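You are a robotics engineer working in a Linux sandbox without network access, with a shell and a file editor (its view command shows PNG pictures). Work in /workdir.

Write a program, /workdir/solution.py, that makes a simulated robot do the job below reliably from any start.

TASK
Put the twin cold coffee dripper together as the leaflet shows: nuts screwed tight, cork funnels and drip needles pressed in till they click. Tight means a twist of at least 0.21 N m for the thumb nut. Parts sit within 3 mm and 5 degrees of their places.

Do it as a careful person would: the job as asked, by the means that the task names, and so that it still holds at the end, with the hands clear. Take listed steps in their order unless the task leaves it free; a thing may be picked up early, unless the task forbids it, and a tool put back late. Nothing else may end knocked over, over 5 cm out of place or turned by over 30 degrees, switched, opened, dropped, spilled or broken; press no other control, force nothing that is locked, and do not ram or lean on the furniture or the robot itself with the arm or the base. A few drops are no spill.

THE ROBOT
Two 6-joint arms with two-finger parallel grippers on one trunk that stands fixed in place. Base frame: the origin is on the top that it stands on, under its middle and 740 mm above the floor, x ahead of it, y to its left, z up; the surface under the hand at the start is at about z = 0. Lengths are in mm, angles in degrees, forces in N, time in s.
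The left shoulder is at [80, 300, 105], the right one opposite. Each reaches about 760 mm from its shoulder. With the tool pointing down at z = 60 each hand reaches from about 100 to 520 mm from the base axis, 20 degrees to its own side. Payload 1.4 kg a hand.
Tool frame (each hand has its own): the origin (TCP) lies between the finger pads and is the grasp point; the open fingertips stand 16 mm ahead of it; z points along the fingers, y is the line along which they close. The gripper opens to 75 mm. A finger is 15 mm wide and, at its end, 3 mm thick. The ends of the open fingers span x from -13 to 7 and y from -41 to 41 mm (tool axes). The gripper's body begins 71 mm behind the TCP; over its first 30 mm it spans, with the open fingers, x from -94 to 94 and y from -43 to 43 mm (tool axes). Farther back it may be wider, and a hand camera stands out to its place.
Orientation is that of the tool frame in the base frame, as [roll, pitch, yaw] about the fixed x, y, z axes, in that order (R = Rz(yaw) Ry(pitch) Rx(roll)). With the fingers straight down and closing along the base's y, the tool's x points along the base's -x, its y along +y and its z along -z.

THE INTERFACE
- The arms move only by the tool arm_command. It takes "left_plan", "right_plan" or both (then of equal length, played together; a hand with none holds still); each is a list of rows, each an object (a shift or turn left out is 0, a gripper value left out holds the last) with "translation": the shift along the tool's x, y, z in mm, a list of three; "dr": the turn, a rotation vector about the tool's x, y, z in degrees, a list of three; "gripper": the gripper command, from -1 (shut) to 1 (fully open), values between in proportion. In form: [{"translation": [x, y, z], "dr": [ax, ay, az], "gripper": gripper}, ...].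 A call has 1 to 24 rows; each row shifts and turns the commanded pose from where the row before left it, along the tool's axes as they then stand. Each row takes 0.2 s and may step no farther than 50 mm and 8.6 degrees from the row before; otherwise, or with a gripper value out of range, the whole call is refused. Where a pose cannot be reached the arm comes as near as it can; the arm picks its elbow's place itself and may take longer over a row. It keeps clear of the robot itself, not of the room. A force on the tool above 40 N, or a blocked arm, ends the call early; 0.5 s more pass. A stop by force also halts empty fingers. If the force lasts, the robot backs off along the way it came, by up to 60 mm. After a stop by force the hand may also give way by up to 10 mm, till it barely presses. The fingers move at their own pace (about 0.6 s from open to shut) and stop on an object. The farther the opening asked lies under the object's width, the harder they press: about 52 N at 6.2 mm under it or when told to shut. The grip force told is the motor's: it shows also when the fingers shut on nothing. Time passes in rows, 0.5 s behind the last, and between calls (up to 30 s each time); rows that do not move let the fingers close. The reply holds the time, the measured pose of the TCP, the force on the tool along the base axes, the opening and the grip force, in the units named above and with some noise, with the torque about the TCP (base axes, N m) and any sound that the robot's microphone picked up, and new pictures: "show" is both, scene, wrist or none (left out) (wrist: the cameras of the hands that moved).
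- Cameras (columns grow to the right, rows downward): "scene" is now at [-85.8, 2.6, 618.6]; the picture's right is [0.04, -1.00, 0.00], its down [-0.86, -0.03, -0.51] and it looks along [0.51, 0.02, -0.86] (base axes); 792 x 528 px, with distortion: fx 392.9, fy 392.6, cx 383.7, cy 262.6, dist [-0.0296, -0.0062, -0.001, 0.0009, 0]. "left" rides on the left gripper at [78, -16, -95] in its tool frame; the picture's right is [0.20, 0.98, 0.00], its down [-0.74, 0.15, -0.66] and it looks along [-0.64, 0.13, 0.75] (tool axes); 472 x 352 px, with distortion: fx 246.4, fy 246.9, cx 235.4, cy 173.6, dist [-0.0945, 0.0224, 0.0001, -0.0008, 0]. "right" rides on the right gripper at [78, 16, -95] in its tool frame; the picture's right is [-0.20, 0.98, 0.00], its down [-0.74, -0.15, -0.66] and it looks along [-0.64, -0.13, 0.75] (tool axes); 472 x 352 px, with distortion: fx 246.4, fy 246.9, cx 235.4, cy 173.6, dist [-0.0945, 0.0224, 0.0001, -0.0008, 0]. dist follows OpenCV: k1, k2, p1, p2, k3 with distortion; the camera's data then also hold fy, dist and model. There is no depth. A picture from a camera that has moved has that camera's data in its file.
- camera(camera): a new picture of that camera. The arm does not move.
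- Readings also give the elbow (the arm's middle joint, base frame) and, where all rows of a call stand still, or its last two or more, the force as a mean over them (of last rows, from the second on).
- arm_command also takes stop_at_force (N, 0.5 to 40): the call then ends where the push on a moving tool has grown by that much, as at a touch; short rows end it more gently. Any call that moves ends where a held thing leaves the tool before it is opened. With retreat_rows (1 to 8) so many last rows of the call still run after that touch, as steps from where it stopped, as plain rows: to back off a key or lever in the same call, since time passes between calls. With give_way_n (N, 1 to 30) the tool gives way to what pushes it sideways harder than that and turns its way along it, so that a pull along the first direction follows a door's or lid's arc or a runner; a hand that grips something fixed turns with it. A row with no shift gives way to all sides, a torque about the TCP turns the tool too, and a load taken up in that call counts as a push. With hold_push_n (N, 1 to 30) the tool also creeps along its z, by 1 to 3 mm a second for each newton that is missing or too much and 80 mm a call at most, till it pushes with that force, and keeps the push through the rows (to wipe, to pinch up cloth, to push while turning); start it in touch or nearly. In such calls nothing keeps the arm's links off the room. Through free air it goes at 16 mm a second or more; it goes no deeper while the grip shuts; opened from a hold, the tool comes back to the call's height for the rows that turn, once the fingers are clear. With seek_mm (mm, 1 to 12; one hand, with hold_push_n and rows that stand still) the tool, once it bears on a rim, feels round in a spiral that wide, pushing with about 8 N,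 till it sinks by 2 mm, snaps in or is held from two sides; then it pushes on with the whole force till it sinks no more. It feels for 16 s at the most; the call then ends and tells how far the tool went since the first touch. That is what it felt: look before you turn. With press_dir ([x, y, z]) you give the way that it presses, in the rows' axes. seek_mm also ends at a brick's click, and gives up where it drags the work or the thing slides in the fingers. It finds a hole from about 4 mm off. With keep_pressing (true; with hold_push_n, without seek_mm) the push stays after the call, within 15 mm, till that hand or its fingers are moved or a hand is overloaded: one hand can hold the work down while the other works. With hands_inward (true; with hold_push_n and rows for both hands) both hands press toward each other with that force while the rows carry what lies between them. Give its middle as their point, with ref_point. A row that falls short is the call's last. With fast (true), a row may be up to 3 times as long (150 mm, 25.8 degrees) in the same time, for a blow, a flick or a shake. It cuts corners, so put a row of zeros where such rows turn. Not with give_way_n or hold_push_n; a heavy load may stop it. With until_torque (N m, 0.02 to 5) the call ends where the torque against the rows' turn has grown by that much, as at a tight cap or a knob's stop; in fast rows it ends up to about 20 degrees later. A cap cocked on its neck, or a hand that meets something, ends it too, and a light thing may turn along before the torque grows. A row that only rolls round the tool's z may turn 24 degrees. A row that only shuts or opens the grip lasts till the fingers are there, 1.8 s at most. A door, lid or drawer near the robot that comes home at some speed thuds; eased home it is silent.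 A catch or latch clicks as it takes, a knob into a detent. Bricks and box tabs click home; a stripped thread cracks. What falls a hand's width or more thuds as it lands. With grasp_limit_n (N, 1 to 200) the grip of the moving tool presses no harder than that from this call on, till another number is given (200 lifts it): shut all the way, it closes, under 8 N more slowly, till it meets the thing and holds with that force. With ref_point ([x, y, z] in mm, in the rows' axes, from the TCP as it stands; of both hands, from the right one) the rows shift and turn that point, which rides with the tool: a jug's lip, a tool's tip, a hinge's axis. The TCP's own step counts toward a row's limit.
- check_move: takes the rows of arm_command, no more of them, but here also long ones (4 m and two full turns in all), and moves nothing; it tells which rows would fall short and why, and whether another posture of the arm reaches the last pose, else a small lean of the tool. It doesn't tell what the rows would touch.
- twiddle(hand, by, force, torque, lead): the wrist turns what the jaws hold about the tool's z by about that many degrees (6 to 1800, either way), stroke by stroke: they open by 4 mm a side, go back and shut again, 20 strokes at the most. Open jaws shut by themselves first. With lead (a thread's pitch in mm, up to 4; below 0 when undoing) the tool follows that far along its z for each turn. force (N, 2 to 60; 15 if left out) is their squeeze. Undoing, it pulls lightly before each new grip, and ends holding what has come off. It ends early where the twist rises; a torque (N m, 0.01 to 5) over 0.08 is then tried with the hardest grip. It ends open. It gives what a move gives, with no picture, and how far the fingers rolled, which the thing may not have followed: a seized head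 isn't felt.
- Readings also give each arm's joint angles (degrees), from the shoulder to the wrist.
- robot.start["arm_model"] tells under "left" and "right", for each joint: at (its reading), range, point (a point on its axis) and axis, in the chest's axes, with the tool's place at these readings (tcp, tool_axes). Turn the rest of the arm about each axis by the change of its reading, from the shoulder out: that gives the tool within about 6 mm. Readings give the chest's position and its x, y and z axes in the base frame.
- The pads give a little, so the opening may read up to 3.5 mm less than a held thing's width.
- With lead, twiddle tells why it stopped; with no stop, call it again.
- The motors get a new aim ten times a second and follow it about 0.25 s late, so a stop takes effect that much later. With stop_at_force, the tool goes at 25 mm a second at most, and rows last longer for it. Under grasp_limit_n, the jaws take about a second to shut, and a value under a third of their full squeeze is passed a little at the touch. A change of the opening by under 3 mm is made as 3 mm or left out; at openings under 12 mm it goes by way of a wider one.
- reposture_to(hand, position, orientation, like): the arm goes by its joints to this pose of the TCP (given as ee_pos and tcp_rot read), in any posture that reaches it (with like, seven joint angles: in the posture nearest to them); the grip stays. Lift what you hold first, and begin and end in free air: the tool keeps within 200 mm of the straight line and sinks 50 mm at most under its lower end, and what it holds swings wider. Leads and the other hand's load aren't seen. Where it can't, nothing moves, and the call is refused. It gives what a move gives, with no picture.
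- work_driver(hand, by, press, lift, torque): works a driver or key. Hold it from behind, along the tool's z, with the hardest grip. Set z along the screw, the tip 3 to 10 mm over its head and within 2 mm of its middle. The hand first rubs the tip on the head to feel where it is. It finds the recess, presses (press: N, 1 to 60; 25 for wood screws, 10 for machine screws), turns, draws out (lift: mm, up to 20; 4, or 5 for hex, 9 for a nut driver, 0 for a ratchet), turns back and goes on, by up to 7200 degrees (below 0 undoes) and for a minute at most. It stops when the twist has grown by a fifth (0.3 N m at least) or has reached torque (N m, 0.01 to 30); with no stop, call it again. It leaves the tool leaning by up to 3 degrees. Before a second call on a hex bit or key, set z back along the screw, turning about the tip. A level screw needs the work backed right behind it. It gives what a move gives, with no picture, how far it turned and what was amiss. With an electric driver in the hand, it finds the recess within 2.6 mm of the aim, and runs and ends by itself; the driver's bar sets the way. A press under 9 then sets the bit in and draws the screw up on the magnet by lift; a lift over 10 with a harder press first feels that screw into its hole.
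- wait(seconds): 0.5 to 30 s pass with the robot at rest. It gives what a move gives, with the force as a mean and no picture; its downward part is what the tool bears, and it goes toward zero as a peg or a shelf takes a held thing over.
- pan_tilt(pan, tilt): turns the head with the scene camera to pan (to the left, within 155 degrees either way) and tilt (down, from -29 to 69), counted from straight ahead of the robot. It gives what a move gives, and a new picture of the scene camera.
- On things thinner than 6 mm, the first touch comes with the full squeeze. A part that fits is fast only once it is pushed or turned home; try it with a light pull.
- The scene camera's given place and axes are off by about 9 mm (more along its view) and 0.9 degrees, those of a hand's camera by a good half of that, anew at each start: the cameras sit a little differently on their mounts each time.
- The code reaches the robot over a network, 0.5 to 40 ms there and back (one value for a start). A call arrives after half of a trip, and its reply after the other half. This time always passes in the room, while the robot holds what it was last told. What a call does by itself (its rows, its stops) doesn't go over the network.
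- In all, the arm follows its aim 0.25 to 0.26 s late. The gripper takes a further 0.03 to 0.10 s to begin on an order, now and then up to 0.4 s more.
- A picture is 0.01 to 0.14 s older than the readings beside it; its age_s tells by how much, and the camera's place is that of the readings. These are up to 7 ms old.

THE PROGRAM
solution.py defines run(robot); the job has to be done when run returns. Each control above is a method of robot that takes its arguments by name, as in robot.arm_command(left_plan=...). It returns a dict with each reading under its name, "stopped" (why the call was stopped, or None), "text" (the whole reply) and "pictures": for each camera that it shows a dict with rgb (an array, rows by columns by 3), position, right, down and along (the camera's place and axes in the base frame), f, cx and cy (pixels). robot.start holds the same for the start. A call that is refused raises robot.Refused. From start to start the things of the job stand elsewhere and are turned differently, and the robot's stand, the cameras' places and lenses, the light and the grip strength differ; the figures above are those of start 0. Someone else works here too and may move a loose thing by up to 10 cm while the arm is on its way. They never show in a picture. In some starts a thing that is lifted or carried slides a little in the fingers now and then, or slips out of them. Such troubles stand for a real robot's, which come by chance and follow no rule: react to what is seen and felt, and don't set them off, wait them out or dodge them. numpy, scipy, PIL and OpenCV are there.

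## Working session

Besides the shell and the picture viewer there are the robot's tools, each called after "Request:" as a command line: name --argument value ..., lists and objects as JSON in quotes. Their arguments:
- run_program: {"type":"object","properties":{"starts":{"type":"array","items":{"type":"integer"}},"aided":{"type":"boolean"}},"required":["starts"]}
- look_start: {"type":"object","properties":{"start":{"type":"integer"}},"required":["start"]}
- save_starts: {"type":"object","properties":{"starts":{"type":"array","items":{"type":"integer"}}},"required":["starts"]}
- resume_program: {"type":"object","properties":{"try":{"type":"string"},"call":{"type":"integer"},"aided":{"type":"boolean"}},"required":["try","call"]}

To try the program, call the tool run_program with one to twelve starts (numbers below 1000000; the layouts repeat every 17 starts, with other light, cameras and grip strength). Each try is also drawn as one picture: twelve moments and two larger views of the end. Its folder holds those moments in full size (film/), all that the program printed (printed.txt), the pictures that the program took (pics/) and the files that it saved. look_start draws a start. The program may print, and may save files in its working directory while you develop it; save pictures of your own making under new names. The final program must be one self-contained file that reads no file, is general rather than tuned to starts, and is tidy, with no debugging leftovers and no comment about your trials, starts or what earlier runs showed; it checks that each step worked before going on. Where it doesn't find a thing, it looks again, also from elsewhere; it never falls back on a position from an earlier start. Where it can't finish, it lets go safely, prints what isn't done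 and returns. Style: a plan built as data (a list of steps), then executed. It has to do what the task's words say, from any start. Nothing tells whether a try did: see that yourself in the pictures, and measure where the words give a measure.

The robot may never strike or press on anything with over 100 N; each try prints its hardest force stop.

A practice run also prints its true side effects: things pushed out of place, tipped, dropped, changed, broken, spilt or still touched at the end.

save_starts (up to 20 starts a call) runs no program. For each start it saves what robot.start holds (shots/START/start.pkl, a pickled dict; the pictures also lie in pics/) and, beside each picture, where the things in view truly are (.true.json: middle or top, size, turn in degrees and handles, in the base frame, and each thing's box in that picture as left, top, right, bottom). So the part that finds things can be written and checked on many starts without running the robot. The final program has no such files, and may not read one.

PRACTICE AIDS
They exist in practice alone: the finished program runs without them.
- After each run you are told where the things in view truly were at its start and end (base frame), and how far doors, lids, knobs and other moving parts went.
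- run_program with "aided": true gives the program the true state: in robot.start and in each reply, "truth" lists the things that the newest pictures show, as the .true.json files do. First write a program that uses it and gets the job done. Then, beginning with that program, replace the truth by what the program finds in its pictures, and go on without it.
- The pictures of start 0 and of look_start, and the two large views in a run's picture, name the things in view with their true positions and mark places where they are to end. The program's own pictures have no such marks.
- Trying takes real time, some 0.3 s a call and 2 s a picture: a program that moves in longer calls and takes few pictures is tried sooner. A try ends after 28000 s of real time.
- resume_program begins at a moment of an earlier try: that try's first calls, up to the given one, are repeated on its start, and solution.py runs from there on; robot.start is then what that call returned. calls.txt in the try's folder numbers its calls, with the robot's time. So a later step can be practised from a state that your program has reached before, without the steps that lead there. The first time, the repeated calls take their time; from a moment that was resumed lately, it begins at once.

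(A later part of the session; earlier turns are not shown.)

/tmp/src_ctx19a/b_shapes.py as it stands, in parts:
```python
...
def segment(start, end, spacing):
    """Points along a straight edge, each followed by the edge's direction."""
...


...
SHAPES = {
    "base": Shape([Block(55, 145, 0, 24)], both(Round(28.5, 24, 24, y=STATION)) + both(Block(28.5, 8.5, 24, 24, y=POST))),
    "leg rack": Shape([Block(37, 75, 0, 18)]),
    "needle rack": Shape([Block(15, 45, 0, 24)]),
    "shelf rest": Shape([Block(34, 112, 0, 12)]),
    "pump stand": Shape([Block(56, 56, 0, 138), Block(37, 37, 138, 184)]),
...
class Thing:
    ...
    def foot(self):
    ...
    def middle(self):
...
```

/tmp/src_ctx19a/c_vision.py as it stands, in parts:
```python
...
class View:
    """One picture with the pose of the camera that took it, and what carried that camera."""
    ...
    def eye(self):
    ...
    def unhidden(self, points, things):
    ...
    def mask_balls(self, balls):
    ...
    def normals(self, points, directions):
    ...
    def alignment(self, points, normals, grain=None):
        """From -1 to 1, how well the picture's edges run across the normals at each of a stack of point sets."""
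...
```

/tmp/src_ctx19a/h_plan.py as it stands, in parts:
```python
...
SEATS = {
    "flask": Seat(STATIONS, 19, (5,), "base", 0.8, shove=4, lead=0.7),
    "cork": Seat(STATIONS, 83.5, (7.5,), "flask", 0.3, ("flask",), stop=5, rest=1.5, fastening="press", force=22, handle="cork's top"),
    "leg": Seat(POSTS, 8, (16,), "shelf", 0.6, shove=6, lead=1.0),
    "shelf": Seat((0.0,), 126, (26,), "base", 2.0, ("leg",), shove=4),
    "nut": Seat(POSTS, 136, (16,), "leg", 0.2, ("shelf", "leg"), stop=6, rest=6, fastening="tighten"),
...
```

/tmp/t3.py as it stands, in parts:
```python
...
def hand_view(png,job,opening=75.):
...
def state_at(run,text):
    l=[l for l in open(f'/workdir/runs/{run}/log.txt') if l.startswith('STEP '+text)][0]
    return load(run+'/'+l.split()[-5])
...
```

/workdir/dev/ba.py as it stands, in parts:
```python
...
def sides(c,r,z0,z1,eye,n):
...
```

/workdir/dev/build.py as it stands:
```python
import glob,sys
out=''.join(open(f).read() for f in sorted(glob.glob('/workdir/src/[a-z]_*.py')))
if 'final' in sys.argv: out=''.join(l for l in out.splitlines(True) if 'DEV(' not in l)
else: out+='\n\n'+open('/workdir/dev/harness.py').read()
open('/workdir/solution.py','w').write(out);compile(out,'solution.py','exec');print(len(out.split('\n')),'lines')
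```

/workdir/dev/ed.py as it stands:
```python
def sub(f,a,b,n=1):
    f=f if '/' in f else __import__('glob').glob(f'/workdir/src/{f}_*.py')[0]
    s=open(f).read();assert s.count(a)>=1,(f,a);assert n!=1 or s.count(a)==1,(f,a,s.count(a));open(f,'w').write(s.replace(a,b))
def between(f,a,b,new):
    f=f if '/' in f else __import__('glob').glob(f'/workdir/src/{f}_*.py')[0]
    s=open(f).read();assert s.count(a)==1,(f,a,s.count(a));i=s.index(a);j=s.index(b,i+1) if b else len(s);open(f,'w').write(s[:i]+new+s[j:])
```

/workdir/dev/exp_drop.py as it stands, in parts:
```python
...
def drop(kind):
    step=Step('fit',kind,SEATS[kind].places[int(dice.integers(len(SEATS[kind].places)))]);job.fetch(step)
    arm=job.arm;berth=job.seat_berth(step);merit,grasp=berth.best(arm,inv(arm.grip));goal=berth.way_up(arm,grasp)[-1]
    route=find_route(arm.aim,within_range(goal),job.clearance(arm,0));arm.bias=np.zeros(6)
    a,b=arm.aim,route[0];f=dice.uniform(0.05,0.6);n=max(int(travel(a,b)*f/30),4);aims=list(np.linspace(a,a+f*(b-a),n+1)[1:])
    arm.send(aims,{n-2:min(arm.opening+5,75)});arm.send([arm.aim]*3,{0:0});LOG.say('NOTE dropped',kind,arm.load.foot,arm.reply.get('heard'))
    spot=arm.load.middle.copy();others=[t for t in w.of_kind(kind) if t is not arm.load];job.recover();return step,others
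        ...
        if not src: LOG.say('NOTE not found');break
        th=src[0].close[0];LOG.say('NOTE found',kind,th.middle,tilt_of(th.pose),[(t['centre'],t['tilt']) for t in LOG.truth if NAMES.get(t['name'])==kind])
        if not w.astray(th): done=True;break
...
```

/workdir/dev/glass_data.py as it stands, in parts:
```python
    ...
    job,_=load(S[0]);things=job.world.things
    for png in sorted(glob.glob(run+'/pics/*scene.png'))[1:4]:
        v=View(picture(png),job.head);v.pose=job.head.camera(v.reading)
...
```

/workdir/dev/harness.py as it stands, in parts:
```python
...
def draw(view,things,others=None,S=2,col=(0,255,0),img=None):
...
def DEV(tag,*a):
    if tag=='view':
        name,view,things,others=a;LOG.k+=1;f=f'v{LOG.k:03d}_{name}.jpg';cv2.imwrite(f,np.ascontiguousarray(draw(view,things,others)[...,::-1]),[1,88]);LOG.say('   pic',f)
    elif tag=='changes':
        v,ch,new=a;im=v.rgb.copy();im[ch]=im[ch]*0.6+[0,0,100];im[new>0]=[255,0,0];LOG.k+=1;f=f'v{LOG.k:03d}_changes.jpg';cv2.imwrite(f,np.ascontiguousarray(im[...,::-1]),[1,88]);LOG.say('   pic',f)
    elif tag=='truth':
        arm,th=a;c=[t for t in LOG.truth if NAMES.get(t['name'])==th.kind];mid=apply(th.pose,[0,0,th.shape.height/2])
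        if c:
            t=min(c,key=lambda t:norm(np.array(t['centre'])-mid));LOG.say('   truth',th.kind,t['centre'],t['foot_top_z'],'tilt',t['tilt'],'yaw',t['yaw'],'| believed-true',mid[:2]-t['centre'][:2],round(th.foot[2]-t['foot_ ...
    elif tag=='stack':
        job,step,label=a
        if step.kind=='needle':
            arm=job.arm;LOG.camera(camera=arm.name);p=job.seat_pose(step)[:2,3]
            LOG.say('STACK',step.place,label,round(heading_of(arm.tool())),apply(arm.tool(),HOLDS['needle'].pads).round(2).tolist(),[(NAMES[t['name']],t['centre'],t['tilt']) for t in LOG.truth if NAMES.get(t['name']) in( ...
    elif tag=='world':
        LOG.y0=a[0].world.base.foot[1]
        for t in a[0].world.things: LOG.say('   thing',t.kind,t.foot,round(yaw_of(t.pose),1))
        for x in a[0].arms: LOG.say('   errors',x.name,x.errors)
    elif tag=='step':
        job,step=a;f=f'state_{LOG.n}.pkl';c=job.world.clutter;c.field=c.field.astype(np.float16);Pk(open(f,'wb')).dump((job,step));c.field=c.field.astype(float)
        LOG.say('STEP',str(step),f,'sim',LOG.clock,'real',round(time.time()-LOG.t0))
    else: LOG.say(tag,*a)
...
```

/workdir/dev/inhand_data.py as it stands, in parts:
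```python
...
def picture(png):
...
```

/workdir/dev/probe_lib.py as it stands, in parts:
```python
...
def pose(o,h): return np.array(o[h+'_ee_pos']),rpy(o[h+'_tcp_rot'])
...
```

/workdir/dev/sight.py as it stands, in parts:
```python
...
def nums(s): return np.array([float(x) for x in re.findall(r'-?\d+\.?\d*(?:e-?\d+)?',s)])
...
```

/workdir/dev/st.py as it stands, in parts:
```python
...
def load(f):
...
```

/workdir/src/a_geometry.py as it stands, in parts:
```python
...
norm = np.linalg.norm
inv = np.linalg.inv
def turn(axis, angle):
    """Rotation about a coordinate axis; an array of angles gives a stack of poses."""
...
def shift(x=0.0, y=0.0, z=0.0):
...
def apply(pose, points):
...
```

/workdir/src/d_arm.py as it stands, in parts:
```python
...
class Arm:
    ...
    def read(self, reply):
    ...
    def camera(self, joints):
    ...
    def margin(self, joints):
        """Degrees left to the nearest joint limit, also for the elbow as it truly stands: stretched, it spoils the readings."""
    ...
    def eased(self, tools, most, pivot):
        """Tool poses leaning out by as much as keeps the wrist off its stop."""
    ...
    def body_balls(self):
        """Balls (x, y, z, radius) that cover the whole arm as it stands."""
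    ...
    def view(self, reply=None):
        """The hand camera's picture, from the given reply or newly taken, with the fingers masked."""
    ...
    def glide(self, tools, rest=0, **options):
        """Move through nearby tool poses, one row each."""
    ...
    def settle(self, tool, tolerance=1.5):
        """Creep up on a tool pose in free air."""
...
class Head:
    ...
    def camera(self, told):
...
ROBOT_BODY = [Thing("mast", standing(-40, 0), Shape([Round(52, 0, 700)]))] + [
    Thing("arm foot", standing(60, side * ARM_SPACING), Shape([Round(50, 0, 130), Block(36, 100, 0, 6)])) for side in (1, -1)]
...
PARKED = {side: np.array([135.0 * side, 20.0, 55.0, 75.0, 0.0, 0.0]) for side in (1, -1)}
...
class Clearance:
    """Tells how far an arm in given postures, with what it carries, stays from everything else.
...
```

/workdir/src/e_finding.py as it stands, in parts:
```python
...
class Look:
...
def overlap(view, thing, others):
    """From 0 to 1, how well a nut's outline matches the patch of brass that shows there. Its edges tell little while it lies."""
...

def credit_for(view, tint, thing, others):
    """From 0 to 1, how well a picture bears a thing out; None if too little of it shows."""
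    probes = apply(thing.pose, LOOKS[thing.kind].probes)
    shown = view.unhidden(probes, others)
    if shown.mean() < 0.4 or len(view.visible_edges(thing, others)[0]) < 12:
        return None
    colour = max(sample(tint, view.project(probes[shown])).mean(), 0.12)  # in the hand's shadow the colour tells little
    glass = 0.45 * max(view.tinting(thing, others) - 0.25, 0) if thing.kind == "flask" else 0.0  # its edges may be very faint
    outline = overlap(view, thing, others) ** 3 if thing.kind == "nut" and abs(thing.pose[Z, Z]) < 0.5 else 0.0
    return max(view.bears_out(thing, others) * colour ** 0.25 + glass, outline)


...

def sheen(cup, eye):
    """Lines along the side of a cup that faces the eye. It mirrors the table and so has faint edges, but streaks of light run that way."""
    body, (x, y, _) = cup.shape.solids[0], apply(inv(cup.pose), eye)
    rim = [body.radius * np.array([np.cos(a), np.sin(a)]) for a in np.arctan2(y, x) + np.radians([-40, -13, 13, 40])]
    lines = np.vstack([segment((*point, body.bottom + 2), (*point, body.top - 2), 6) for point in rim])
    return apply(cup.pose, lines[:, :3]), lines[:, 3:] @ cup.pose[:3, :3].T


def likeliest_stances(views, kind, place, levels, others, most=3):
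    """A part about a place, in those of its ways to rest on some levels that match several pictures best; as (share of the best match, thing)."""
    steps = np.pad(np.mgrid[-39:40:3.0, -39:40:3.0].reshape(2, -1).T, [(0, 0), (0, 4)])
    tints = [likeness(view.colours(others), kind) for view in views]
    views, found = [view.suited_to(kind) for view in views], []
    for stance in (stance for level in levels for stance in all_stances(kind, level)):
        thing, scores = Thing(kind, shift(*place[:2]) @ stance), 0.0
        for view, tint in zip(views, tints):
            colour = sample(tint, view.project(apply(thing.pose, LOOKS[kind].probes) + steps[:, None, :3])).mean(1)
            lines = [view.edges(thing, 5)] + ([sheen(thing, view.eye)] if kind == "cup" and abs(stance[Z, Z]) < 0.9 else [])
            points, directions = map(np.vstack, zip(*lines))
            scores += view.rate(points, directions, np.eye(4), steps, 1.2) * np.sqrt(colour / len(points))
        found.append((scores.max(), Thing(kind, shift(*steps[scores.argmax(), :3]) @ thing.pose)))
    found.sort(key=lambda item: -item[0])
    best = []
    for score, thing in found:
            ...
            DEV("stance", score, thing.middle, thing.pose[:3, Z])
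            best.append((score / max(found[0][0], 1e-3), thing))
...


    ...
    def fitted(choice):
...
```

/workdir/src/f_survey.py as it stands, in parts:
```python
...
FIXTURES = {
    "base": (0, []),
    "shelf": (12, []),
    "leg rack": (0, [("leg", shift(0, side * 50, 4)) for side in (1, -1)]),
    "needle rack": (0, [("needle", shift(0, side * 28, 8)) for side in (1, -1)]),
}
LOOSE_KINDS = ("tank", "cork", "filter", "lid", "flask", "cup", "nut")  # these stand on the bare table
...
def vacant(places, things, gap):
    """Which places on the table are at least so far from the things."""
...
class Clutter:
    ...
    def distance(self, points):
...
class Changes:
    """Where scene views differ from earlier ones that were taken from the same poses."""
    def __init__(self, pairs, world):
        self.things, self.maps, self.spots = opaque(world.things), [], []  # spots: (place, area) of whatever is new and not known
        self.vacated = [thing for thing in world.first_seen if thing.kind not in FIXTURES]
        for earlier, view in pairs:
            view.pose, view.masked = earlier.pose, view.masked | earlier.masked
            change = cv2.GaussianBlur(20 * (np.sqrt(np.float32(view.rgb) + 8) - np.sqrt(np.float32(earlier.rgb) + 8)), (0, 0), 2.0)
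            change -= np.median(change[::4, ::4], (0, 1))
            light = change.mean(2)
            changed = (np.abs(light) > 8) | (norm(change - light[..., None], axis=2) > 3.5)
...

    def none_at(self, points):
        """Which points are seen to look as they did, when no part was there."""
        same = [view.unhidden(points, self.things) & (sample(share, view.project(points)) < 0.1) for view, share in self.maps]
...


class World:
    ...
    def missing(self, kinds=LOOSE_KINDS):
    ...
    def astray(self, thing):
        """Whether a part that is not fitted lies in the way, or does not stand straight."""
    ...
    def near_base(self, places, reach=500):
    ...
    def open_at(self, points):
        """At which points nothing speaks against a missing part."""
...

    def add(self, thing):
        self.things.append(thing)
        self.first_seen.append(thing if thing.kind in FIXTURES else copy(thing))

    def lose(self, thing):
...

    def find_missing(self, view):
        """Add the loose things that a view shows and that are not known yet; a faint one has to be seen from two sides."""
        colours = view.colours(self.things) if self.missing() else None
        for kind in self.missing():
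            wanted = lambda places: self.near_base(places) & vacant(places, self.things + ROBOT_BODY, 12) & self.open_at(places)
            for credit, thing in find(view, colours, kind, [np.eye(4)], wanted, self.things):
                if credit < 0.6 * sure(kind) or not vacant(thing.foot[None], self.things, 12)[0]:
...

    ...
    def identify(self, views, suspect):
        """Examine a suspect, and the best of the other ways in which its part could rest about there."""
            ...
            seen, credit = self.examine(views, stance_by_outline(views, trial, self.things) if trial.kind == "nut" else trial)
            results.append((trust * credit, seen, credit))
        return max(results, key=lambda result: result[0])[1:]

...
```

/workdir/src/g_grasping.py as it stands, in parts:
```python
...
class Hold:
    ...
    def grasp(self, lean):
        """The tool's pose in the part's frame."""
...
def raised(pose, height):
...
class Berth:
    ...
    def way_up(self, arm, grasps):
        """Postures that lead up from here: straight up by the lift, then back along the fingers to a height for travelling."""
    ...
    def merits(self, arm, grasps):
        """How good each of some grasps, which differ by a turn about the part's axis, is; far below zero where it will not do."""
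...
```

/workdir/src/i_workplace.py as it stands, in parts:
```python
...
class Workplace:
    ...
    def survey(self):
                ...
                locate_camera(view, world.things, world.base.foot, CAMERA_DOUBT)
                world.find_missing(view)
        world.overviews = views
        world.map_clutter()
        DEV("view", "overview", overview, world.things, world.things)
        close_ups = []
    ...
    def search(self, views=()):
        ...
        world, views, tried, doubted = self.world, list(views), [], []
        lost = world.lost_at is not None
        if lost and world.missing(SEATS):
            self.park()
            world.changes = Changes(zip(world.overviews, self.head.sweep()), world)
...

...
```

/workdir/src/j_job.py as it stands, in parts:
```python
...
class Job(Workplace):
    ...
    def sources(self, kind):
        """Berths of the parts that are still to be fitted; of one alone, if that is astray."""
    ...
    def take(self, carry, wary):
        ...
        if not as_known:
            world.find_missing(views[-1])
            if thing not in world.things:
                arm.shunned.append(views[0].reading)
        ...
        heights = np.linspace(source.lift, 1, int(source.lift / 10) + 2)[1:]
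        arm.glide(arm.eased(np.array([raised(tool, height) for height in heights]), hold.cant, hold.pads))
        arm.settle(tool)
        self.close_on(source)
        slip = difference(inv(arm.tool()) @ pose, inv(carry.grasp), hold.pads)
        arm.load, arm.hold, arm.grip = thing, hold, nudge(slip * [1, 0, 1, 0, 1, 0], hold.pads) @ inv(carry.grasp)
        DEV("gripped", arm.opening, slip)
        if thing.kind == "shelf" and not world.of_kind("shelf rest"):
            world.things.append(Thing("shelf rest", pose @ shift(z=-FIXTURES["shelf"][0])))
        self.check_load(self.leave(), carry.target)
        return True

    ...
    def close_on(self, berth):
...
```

```bash
cd /workdir; export OMP_NUM_THREADS=1 OPENBLAS_NUM_THREADS=1; python3 - <<'EOF'
exec(open('/workdir/dev/ed.py').read())
sub('e','''    outline = overlap(view, thing, others) ** 3 if''','''    streaks = 0.28 * max(gleam(view, thing, others), 0) if thing.kind == "cup" and abs(thing.pose[Z, Z]) < 0.9 else 0.0
    outline = overlap(view, thing, others) ** 3 if''')
sub('e','''colour ** 0.25 + glass, outline)''','''colour ** 0.25 + glass + streaks, outline)''')
between('e','def sheen(','def likeliest_stances','')
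sub('e','''def credit_for(''','''def sheen(cup, eye):
    """Lines along the side of a lying cup that faces the eye. It mirrors the table and has faint edges, but streaks of light run that way."""
    body, (x, y, _) = cup.shape.solids[0], apply(inv(cup.pose), eye)
    rim = [body.radius * np.array([np.cos(a), np.sin(a)]) for a in np.arctan2(y, x) + np.radians([-40, -13, 13, 40])]
    lines = np.vstack([segment((*point, body.bottom + 2), (*point, body.top - 2), 6) for point in rim])
    return apply(cup.pose, lines[:, :3]), lines[:, 3:] @ cup.pose[:3, :3].T


def gleam(view, cup, others):
    """From -1 to 1, how well the streaks of light in a picture run along a lying cup."""
    points, directions = sheen(cup, view.eye)
    shown = view.unhidden(points, others)
    return (view.alignment(points, view.normals(points, directions)) * shown).sum() / max(shown.sum(), 12)


def credit_for(''')
between('f','            change = cv2.GaussianBlur(20','            light = change','''            before, now = (cv2.GaussianBlur(20 * np.sqrt(np.float32(rgb) + 8), (0, 0), 2.0) for rgb in (earlier.rgb, view.rgb))
            now -= np.median((now - before)[::4, ::4], (0, 1))
            change = now - np.clip(now, cv2.erode(before, None), cv2.dilate(before, None))  # the head may be off by a pixel
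''')
sub('f','''        self.vacated = [thing for thing in world.first_seen if thing.kind not in FIXTURES]
''','''        self.vacated = [thing for thing in world.first_seen if thing.kind in world.missing(SEATS)]
''')
sub('f','''are seen to look as they did, when no part was there."""''','''are seen to look as they did, when no missing part was there."""''')
sub('f','''    def find_missing(self, view):
        """Add the loose things that a view shows and that are not known yet; a faint one has to be seen from two sides."""
        colours = view.colours(self.things) if self.missing() else None
        for kind in self.missing():
            wanted = lambda places: self.near_base(places) & vacant(places, self.things + ROBOT_BODY, 12) & self.open_at(places)
''','''    def find_missing(self, view, but=()):
        """Add the loose things that a view shows standing and that are not known yet; a faint one has to be seen from two sides."""
        kinds = [kind for kind in self.missing() if kind not in but]
        colours = view.colours(self.things) if kinds else None
        for kind in kinds:
            wanted = lambda places: self.near_base(places) & vacant(places, self.things + ROBOT_BODY, 12)
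''')
sub('f','''            results.append((trust * credit, seen, credit))
''','''            credit *= self.may_rest(seen)
            results.append((trust * credit, seen, credit))
''')
sub('f','''    def add(self, thing):
''','''    def may_rest(self, thing):
        """Whether a part can be where it seems: not sunk into the table or a loose part, nor at a place that has not changed."""
        surface = apply(thing.pose, thing.shape.surface)
        loose = [other for other in self.things if other.kind in LOOSE_KINDS and other not in self.fitted.values()]
        overlaps = any(thing.distance(apply(other.pose, other.shape.surface)).min() < -5 or other.distance(surface).min() < -5 for other in loose)
        return surface[:, 2].min() > -7 and not overlaps and self.open_at(thing.middle[None])[0]

    def add(self, thing):
''')
sub('i','''        lost = world.lost_at is not None
        if lost and world.missing(SEATS):
''','''        lost = world.lost_kinds.intersection(world.missing(SEATS))
        if lost:
''')
sub('i','''                world.find_missing(view)
                DEV("view", "search", view, world.things, world.things)
                for kind in world.missing(SEATS) if lost else ():
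''','''                world.find_missing(view, but=lost)
                DEV("view", "search", view, world.things, world.things)
                for kind in world.missing(sorted(lost)):
''')
sub('j','''            world.find_missing(views[-1])
''','''            world.find_missing(views[-1], but=[thing.kind] * world.astray(thing))
''')
sub('j','''        arm.glide(arm.eased(np.array([raised(tool, height) for height in heights]), hold.cant, hold.pads))
        arm.settle(tool)
        self.close_on(source)
''','''        try:
            arm.glide(arm.eased(np.array([raised(tool, height) for height in heights]), hold.cant, hold.pads))
            arm.settle(tool)
            self.close_on(source)
        except Trouble:
            if thing.kind in LOOSE_KINDS or world.astray(thing):  # it may not lie as it seemed, or have been pushed
                world.lose(thing)
            raise
''')
EOF
grep -n "def astray" -A3 src/f*; python3 dev/build.py; cat > /tmp/t11.py <<'EOF'
import sys;sys.argv.append('x')
exec(open('/tmp/t3.py').read())
D=pickle.load(open('/tmp/ident.pkl','rb'))
for i in (65,17):
    run,state,kind,n,truth,pics,poses=D[i];job,step=load(state);w=job.world;V=[hand_view(p,job) for p in pics]
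    for v,p in zip(V,poses): v.pose=p
    seen,cr=w.identify(V,Thing(kind,shift(n[0],n[1],0)));w.things.append(seen);print(run,seen.middle,seen.pose[:3,2],cr,[(t.kind,t.foot.round()) for t in w.things+w.clutter.furniture if norm(t.foot-seen.middle)<170])
    for a in job.arms: a.joints=a.aim=PARKED[a.side]
    src=job.sources(kind)[0]
    for arm in job.arms:
      for lean in (0,20,45,60,75,90,105,120,135,150,-20,-45,-60,-75,-90,-105,-120,-135,-150):
        grasps=turn(Z,np.array(src.hold.turns,float))@src.hold.grasp(lean);ways=src.way_up(arm,grasps);m=arm.margin(ways).min(1);un=np.abs((src.pose@grasps)[:,Z,Y]);ok=(m>2)&(un<0.55)
        if ok.any():
            c=Clearance(arm,src.obstacles,src.clutter,src.hold.opening,None,src.close,())(ways[ok][:,[0,-6,-5,-4,-3,-2,-1]]).min(1);k=np.minimum(c[:,0],c[:,3]+8).argmax();print(arm.name,lean,ok.sum(),c[k].round(),round(src.merits(arm,grasps).max()))
    cv2.imwrite(f'/tmp/m{i}.png',np.hstack([draw(v,[seen]+w.clutter.furniture,w.things,S=1) for v in V])[...,::-1])
EOF
python3 /tmp/t11.py; python3 dev/mont.py /tmp/m.png 1 1 /tmp/m65.png /tmp/m17.png
```

```text
200:    def astray(self, thing):
201-        """Whether a part that is not fitted lies in the way, or does not stand straight."""
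202-        return tilt_of(thing.pose) > 0.5 or self.on_base(thing)
203-
2816 lines
068_start98 [349.49 624.    27.73] [-0.98  0.21  0.  ] 1.086940134752022 [('tank', array([501., 613.,  -0.])), ('filter', array([286., 528.,   0.])), ('cup', array([383., 617.,  28.])), ('pump stand', array([378., 702.,   0.]))]
left 20 5 [-51.  60. -34. -44. -44.  60.] -591
left 45 7 [-21.  60. -33.  -8.  -8.  60.] -556
left 60 6 [-17.  60. -32.  -2.  -2.  60.] -554
left 75 5 [-19.  60. -31.  -1.  -1.  60.] -554
left 90 3 [-24.  60. -31.   8.   8.  60.] -561
left -45 6 [-19.  60. -30.  -4.  -4.  60.] -554
left -60 6 [-16.  60. -30.  -5.  -5.  60.] -556
left -75 5 [-17.  60. -31.  -5.  -5.  60.] -558
left -90 4 [-19.  60. -32.  -3.  -3.  60.] -561
left -105 3 [-19.  60. -33.  -1.  -1.  60.] -563
left -120 2 [-20.  60. -35.  -2.  -2.  60.] -565
068_start21 [502.07  30.67  14.9 ] [ 0.96  0.01 -0.29] 0.9095665581797986 [('base', array([374., -78.,  -0.])), ('leg rack', array([495., -77.,   0.])), ('leg', array([494., -28.,   4.])), ('leg', array([ 494., -128.,    4.])), ('filter', array([473.,  30.,  24.]))]
right 120 1 [-26.  60. -45.  -9.  -9.  60.] -582
right 135 3 [-12.  60. -33.  -5.  -5.  60.] -546
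right 150 7 [-12.  60.   0.  -2.  -2.  60.] -506
left 120 2 [ 11.  60. -57.  -7.  -7.  60.] -563
left 135 5 [  3.  60. -31.  -2.  -2.  60.] -524
left 150 7 [ -1.  60.  -4. -11. -11.  60.] -502
```

View /tmp/m.png

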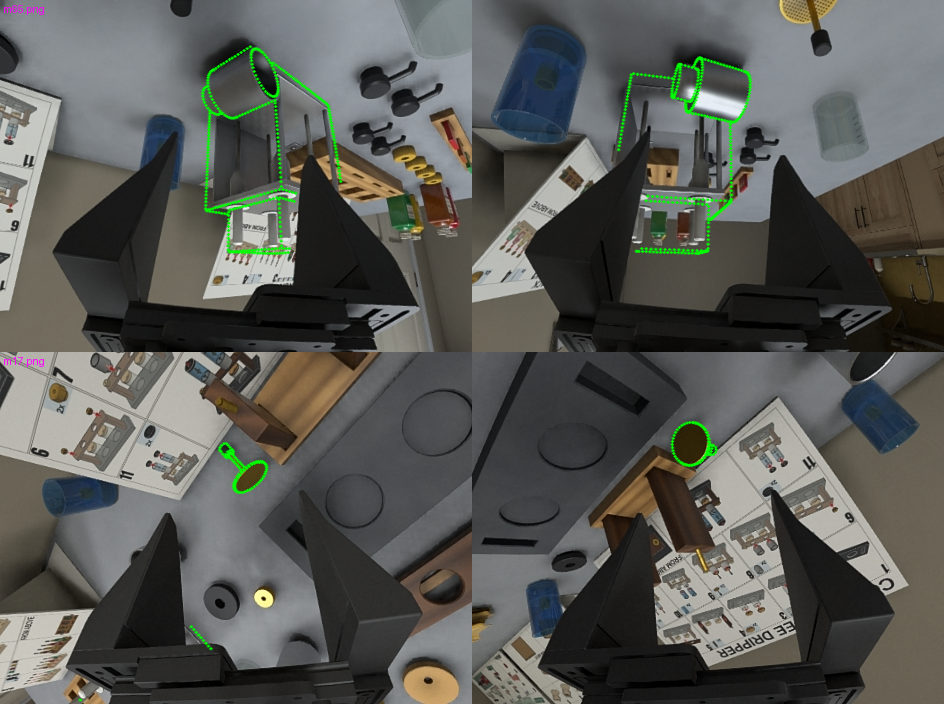

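```bash
cd /workdir; export OMP_NUM_THREADS=1 OPENBLAS_NUM_THREADS=1; cat > /tmp/t12.py <<'EOF'
import sys;sys.argv.append('x')
exec(open('/tmp/t3.py').read())
def DEV(*a): pass
def head(job,f):
    v=View(picture(f),job.head);v.pose=job.head.camera(v.reading)
    for a in job.arms: v.mask_balls(a.body_balls()+[0,0,0,8])
    return v
for d in sorted(glob.glob(f'/workdir/runs/{sys.argv[1]}_*'))[int(sys.argv[2])::2]:
    run=d.split('/')[-1];S=sorted(glob.glob(d+'/pics/*scene.png'));S=[s for s in S if not s.split('/')[-1].startswith('000')]
    L=open(d+'/log.txt').read().splitlines();k=0;fresh=False
    for i,l in enumerate(L):
        if l.startswith('NOTE dropped'): kind=l.split()[2];fresh=True
        if l.startswith('STEP'): state=run+'/'+[x for x in l.split() if x.endswith('.pkl')][0]
        if 'changes.jpg' in l:
            k+=1
            if k%3==0 and fresh:
                fresh=False;job,step=load(state);w=job.world
                for a in job.arms: a.joints=PARKED[a.side]
                f=next(x for x in L[i:] if x.startswith('NOTE found'));T=np.array(eval(f[f.index('[(['):]),object);b=nums(f)[:3]
                true=min((np.array(t[0]) for t in T),key=lambda t:norm(t-w.lost_at));true=b if norm(true[:2]-w.lost_at[:2])>45 and kind=='nut' else true
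                w.changes=c=Changes([(head(job,a),head(job,b)) for a,b in zip(S[:3],S[k:k+3])],w)
                sp=sorted([(0.25*min(a/(7*SHAPES[kind].extent),1)*(1 if w.clutter.distance(p[None])[0]>-25 else 0.2)*np.exp(-(norm((p-w.lost_at)[:2])/400)**2),round(norm((p-true)[:2])),round(a)) for p,a in c.spots],reverse=True)
                print(run[-2:],kind,'open',w.open_at(true[None].astype(float))[0],len(sp),[(round(float(s),2),e,a) for s,e,a in sp[:5]],flush=True)
EOF
python3 /tmp/t12.py 068 0 > /tmp/o0.txt 2>&1 & python3 /tmp/t12.py 068 1 > /tmp/o1.txt 2>&1; wait; cat /tmp/o0.txt /tmp/o1.txt
```

```text
17 cup open True 3 [(0.24, 12, 5629), (0.24, 11, 10436), (0.24, 12, 4993)]
17 nut open True 4 [(0.25, 20, 1480), (0.25, 16, 1619), (0.25, 20, 1267), (0.15, 322, 528)]
17 cup open True 4 [(0.24, 11, 9722), (0.24, 10, 5167), (0.24, 7, 4026), (0.02, 384, 120)]
17 lid open True 4 [(0.24, 7, 5546), (0.24, 6, 3674), (0.24, 8, 3654), (0.06, 535, 338)]
19 cup open True 3 [(0.25, 2, 5845), (0.25, 4, 5622), (0.25, 9, 8621)]
19 flask open True 10 [(0.24, 12, 3350), (0.24, 10, 1726), (0.24, 6, 1547), (0.2, 97, 1037), (0.2, 104, 638)]
19 lid open True 10 [(0.25, 11, 1575), (0.25, 14, 1555), (0.25, 18, 2858), (0.08, 454, 7338), (0.07, 462, 9103)]
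21 cup open True 4 [(0.25, 14, 4916), (0.25, 12, 6080), (0.25, 9, 10388), (0.0, 889, 156)]
21 flask open True 5 [(0.23, 18, 3439), (0.23, 11, 2984), (0.23, 10, 2314), (0.17, 53, 446), (0.13, 52, 385)]
21 cup open True 4 [(0.25, 8, 10105), (0.25, 8, 5672), (0.25, 9, 5117), (0.17, 130, 429)]
21 filter open True 10 [(0.24, 20, 3803), (0.24, 18, 2911), (0.24, 16, 3991), (0.2, 259, 1239), (0.16, 63, 369)]
23 cup open True 3 [(0.25, 11, 5098), (0.25, 14, 4899), (0.25, 13, 7533)]
23 flask open True 0 []
23 cup open True 3 [(0.25, 25, 4091), (0.25, 26, 6198), (0.25, 22, 4594)]
23 tank open True 5 [(0.23, 3, 10244), (0.23, 4, 6234), (0.23, 7, 5981), (0.07, 179, 253), (0.05, 177, 168)]
95 cup open True 3 [(0.25, 16, 9656), (0.25, 10, 5490), (0.25, 5, 5398)]
95 nut open True 3 [(0.25, 50, 11761), (0.25, 54, 6990), (0.25, 56, 6681)]
95 filter open True 10 [(0.25, 13, 1037), (0.24, 54, 520), (0.24, 15, 484), (0.24, 72, 513), (0.23, 81, 710)]
18 cup open True 7 [(0.25, 23, 1418), (0.25, 22, 1465), (0.25, 21, 1630), (0.23, 88, 854), (0.22, 93, 1107)]
18 nut open True 6 [(0.25, 7, 462), (0.25, 14, 236), (0.25, 14, 254), (0.16, 275, 1019), (0.15, 286, 507)]
18 cup open True 11 [(0.24, 21, 3154), (0.24, 20, 3217), (0.24, 19, 5406), (0.24, 173, 2644), (0.23, 174, 2845)]
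18 filter open True 13 [(0.25, 4, 2134), (0.25, 4, 1184), (0.25, 6, 1294), (0.2, 200, 2538), (0.2, 202, 2609)]
20 cup open True 4 [(0.25, 11, 4454), (0.25, 18, 4348), (0.25, 21, 7584), (0.0, 754, 183)]
20 flask open True 3 [(0.14, 25, 376), (0.07, 33, 176), (0.07, 460, 431)]
20 cup open True 3 [(0.25, 7, 6452), (0.25, 17, 7732), (0.25, 10, 7333)]
20 flask open True 6 [(0.24, 12, 7131), (0.24, 9, 4168), (0.24, 17, 4174), (0.21, 151, 837), (0.11, 148, 338)]
22 cup open True 6 [(0.21, 21, 3891), (0.21, 24, 1712), (0.21, 27, 1186), (0.04, 113, 154), (0.01, 886, 799)]
22 nut open True 5 [(0.23, 28, 477), (0.22, 26, 363), (0.15, 30, 152), (0.1, 121, 135), (0.04, 415, 1004)]
22 cup open True 6 [(0.23, 9, 14471), (0.23, 11, 7387), (0.23, 11, 6041), (0.05, 386, 733), (0.03, 112, 88)]
24 cup open True 4 [(0.25, 4, 9205), (0.25, 2, 6011), (0.25, 1, 5134), (0.0, 983, 502)]
24 nut open True 5 [(0.18, 11, 175), (0.11, 293, 352), (0.08, 356, 876), (0.04, 285, 73), (0.02, 365, 61)]
24 cup open True 3 [(0.24, 4, 8143), (0.23, 6, 5298), (0.23, 7, 5845)]
24 filter open True 4 [(0.25, 10, 3251), (0.25, 13, 2031), (0.25, 14, 1918), (0.07, 324, 266)]
98 cup open True 3 [(0.25, 5, 5202), (0.25, 7, 5064), (0.25, 20, 8212)]
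98 nut open True 6 [(0.25, 14, 929), (0.25, 12, 1099), (0.25, 12, 1936), (0.18, 177, 772), (0.18, 178, 671)]
98 cup open True 3 [(0.2, 10, 4940), (0.2, 15, 6433), (0.0, 759, 41)]
```

```bash
cd /workdir; cat dev/conf.txt; ls src dev; wc -l src/*; ls runs | tail -15
```

```text
{'exp':'exp_drop.py','groups':[['cup'],['flask','nut','nut'],['cup'],['lid','cork','filter','tank','flask']]}
dev:
ba.py
ba1.py
ba2.py
ba3.py
ba4.py
ba5.py
body.pkl
build.py
cal0.pkl
cal0b.pkl
cal0c.pkl
cl1.py
cl2.py
cl3.py
cl4.py
cl5.py
cl6.py
conf.txt
data.py
e1.py
e10.py
e2.py
e3.py
e4.py
e5.py
e6.py
e7.py
e8.py
e9.py
ed.py
exp_block.py
exp_drop.py
exp_guard.py
exp_guard2.py
exp_invert.py
exp_lib.py
final.py
fing.py
flip.pkl
flip_data.py
flip_eval.py
glass.pkl
glass_c0.pkl
glass_c1.pkl
glass_data.py
glass_eval.py
glass_f.pkl
glass_feat.py
guard2.py
guard_data.py
guard_fit.py
harness.py
headcal.pkl
hints0.pkl
hints1.pkl
hints10.pkl
hints11.pkl
hints12.pkl
hints13.pkl
hints14.pkl
hints15.pkl
hints16.pkl
hints2.pkl
hints3.pkl
hints4.pkl
hints5.pkl
hints6.pkl
hints7.pkl
hints8.pkl
hints9.pkl
ih.py
ih2.py
ih3.py
ih4.py
ih5.py
ik.py
inhand.pkl
inhand_data.py
kin.py
last.sh
lib.py
mont.py
overview_poses.pkl
pecks.py
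plot.py
probe_base.py
probe_lib.py
rel.py
selfhit.pkl
show.sh
sight.pkl
sight.py
sight_data.py
sight_eval.py
sight_lib.py
sight_rep.py
sim_erect.py
sim_fall.py
sim_plan.py
sim_plan2.py
sim_plan3.py
sim_room.py
st.py
stack.py
stack2.py
sum.py
surv0.pkl
surv1.pkl
surv10.pkl
surv11.pkl
surv12.pkl
surv13.pkl
surv14.pkl
surv15.pkl
surv16.pkl
surv2.pkl
surv3.pkl
surv4.pkl
surv5.pkl
surv6.pkl
surv7.pkl
surv8.pkl
surv9.pkl
t1.py
t2.py
t3.py
t4.py
t5.py
t6.py
t7.py
take_data.py
take_eval.py
take_lib.py
takes.pkl
verify.pkl
verify_data.py
verify_eval.py
vis.py
x1.py
x2.py

src:
a_geometry.py
b_shapes.py
c_vision.py
d_arm.py
e_finding.py
f_survey.py
g_grasping.py
h_plan.py
i_workplace.py
j_job.py
z_main.py
   141 src/a_geometry.py
   180 src/b_shapes.py
   283 src/c_vision.py
   418 src/d_arm.py
   280 src/e_finding.py
   368 src/f_survey.py
   166 src/g_grasping.py
   103 src/h_plan.py
   200 src/i_workplace.py
   567 src/j_job.py
    13 src/z_main.py
  2719 total
066_start96
066_start97
066_start98
067_start95
067_start98
068_start17
068_start18
068_start19
068_start20
068_start21
068_start22
068_start23
068_start24
068_start95
068_start98
```

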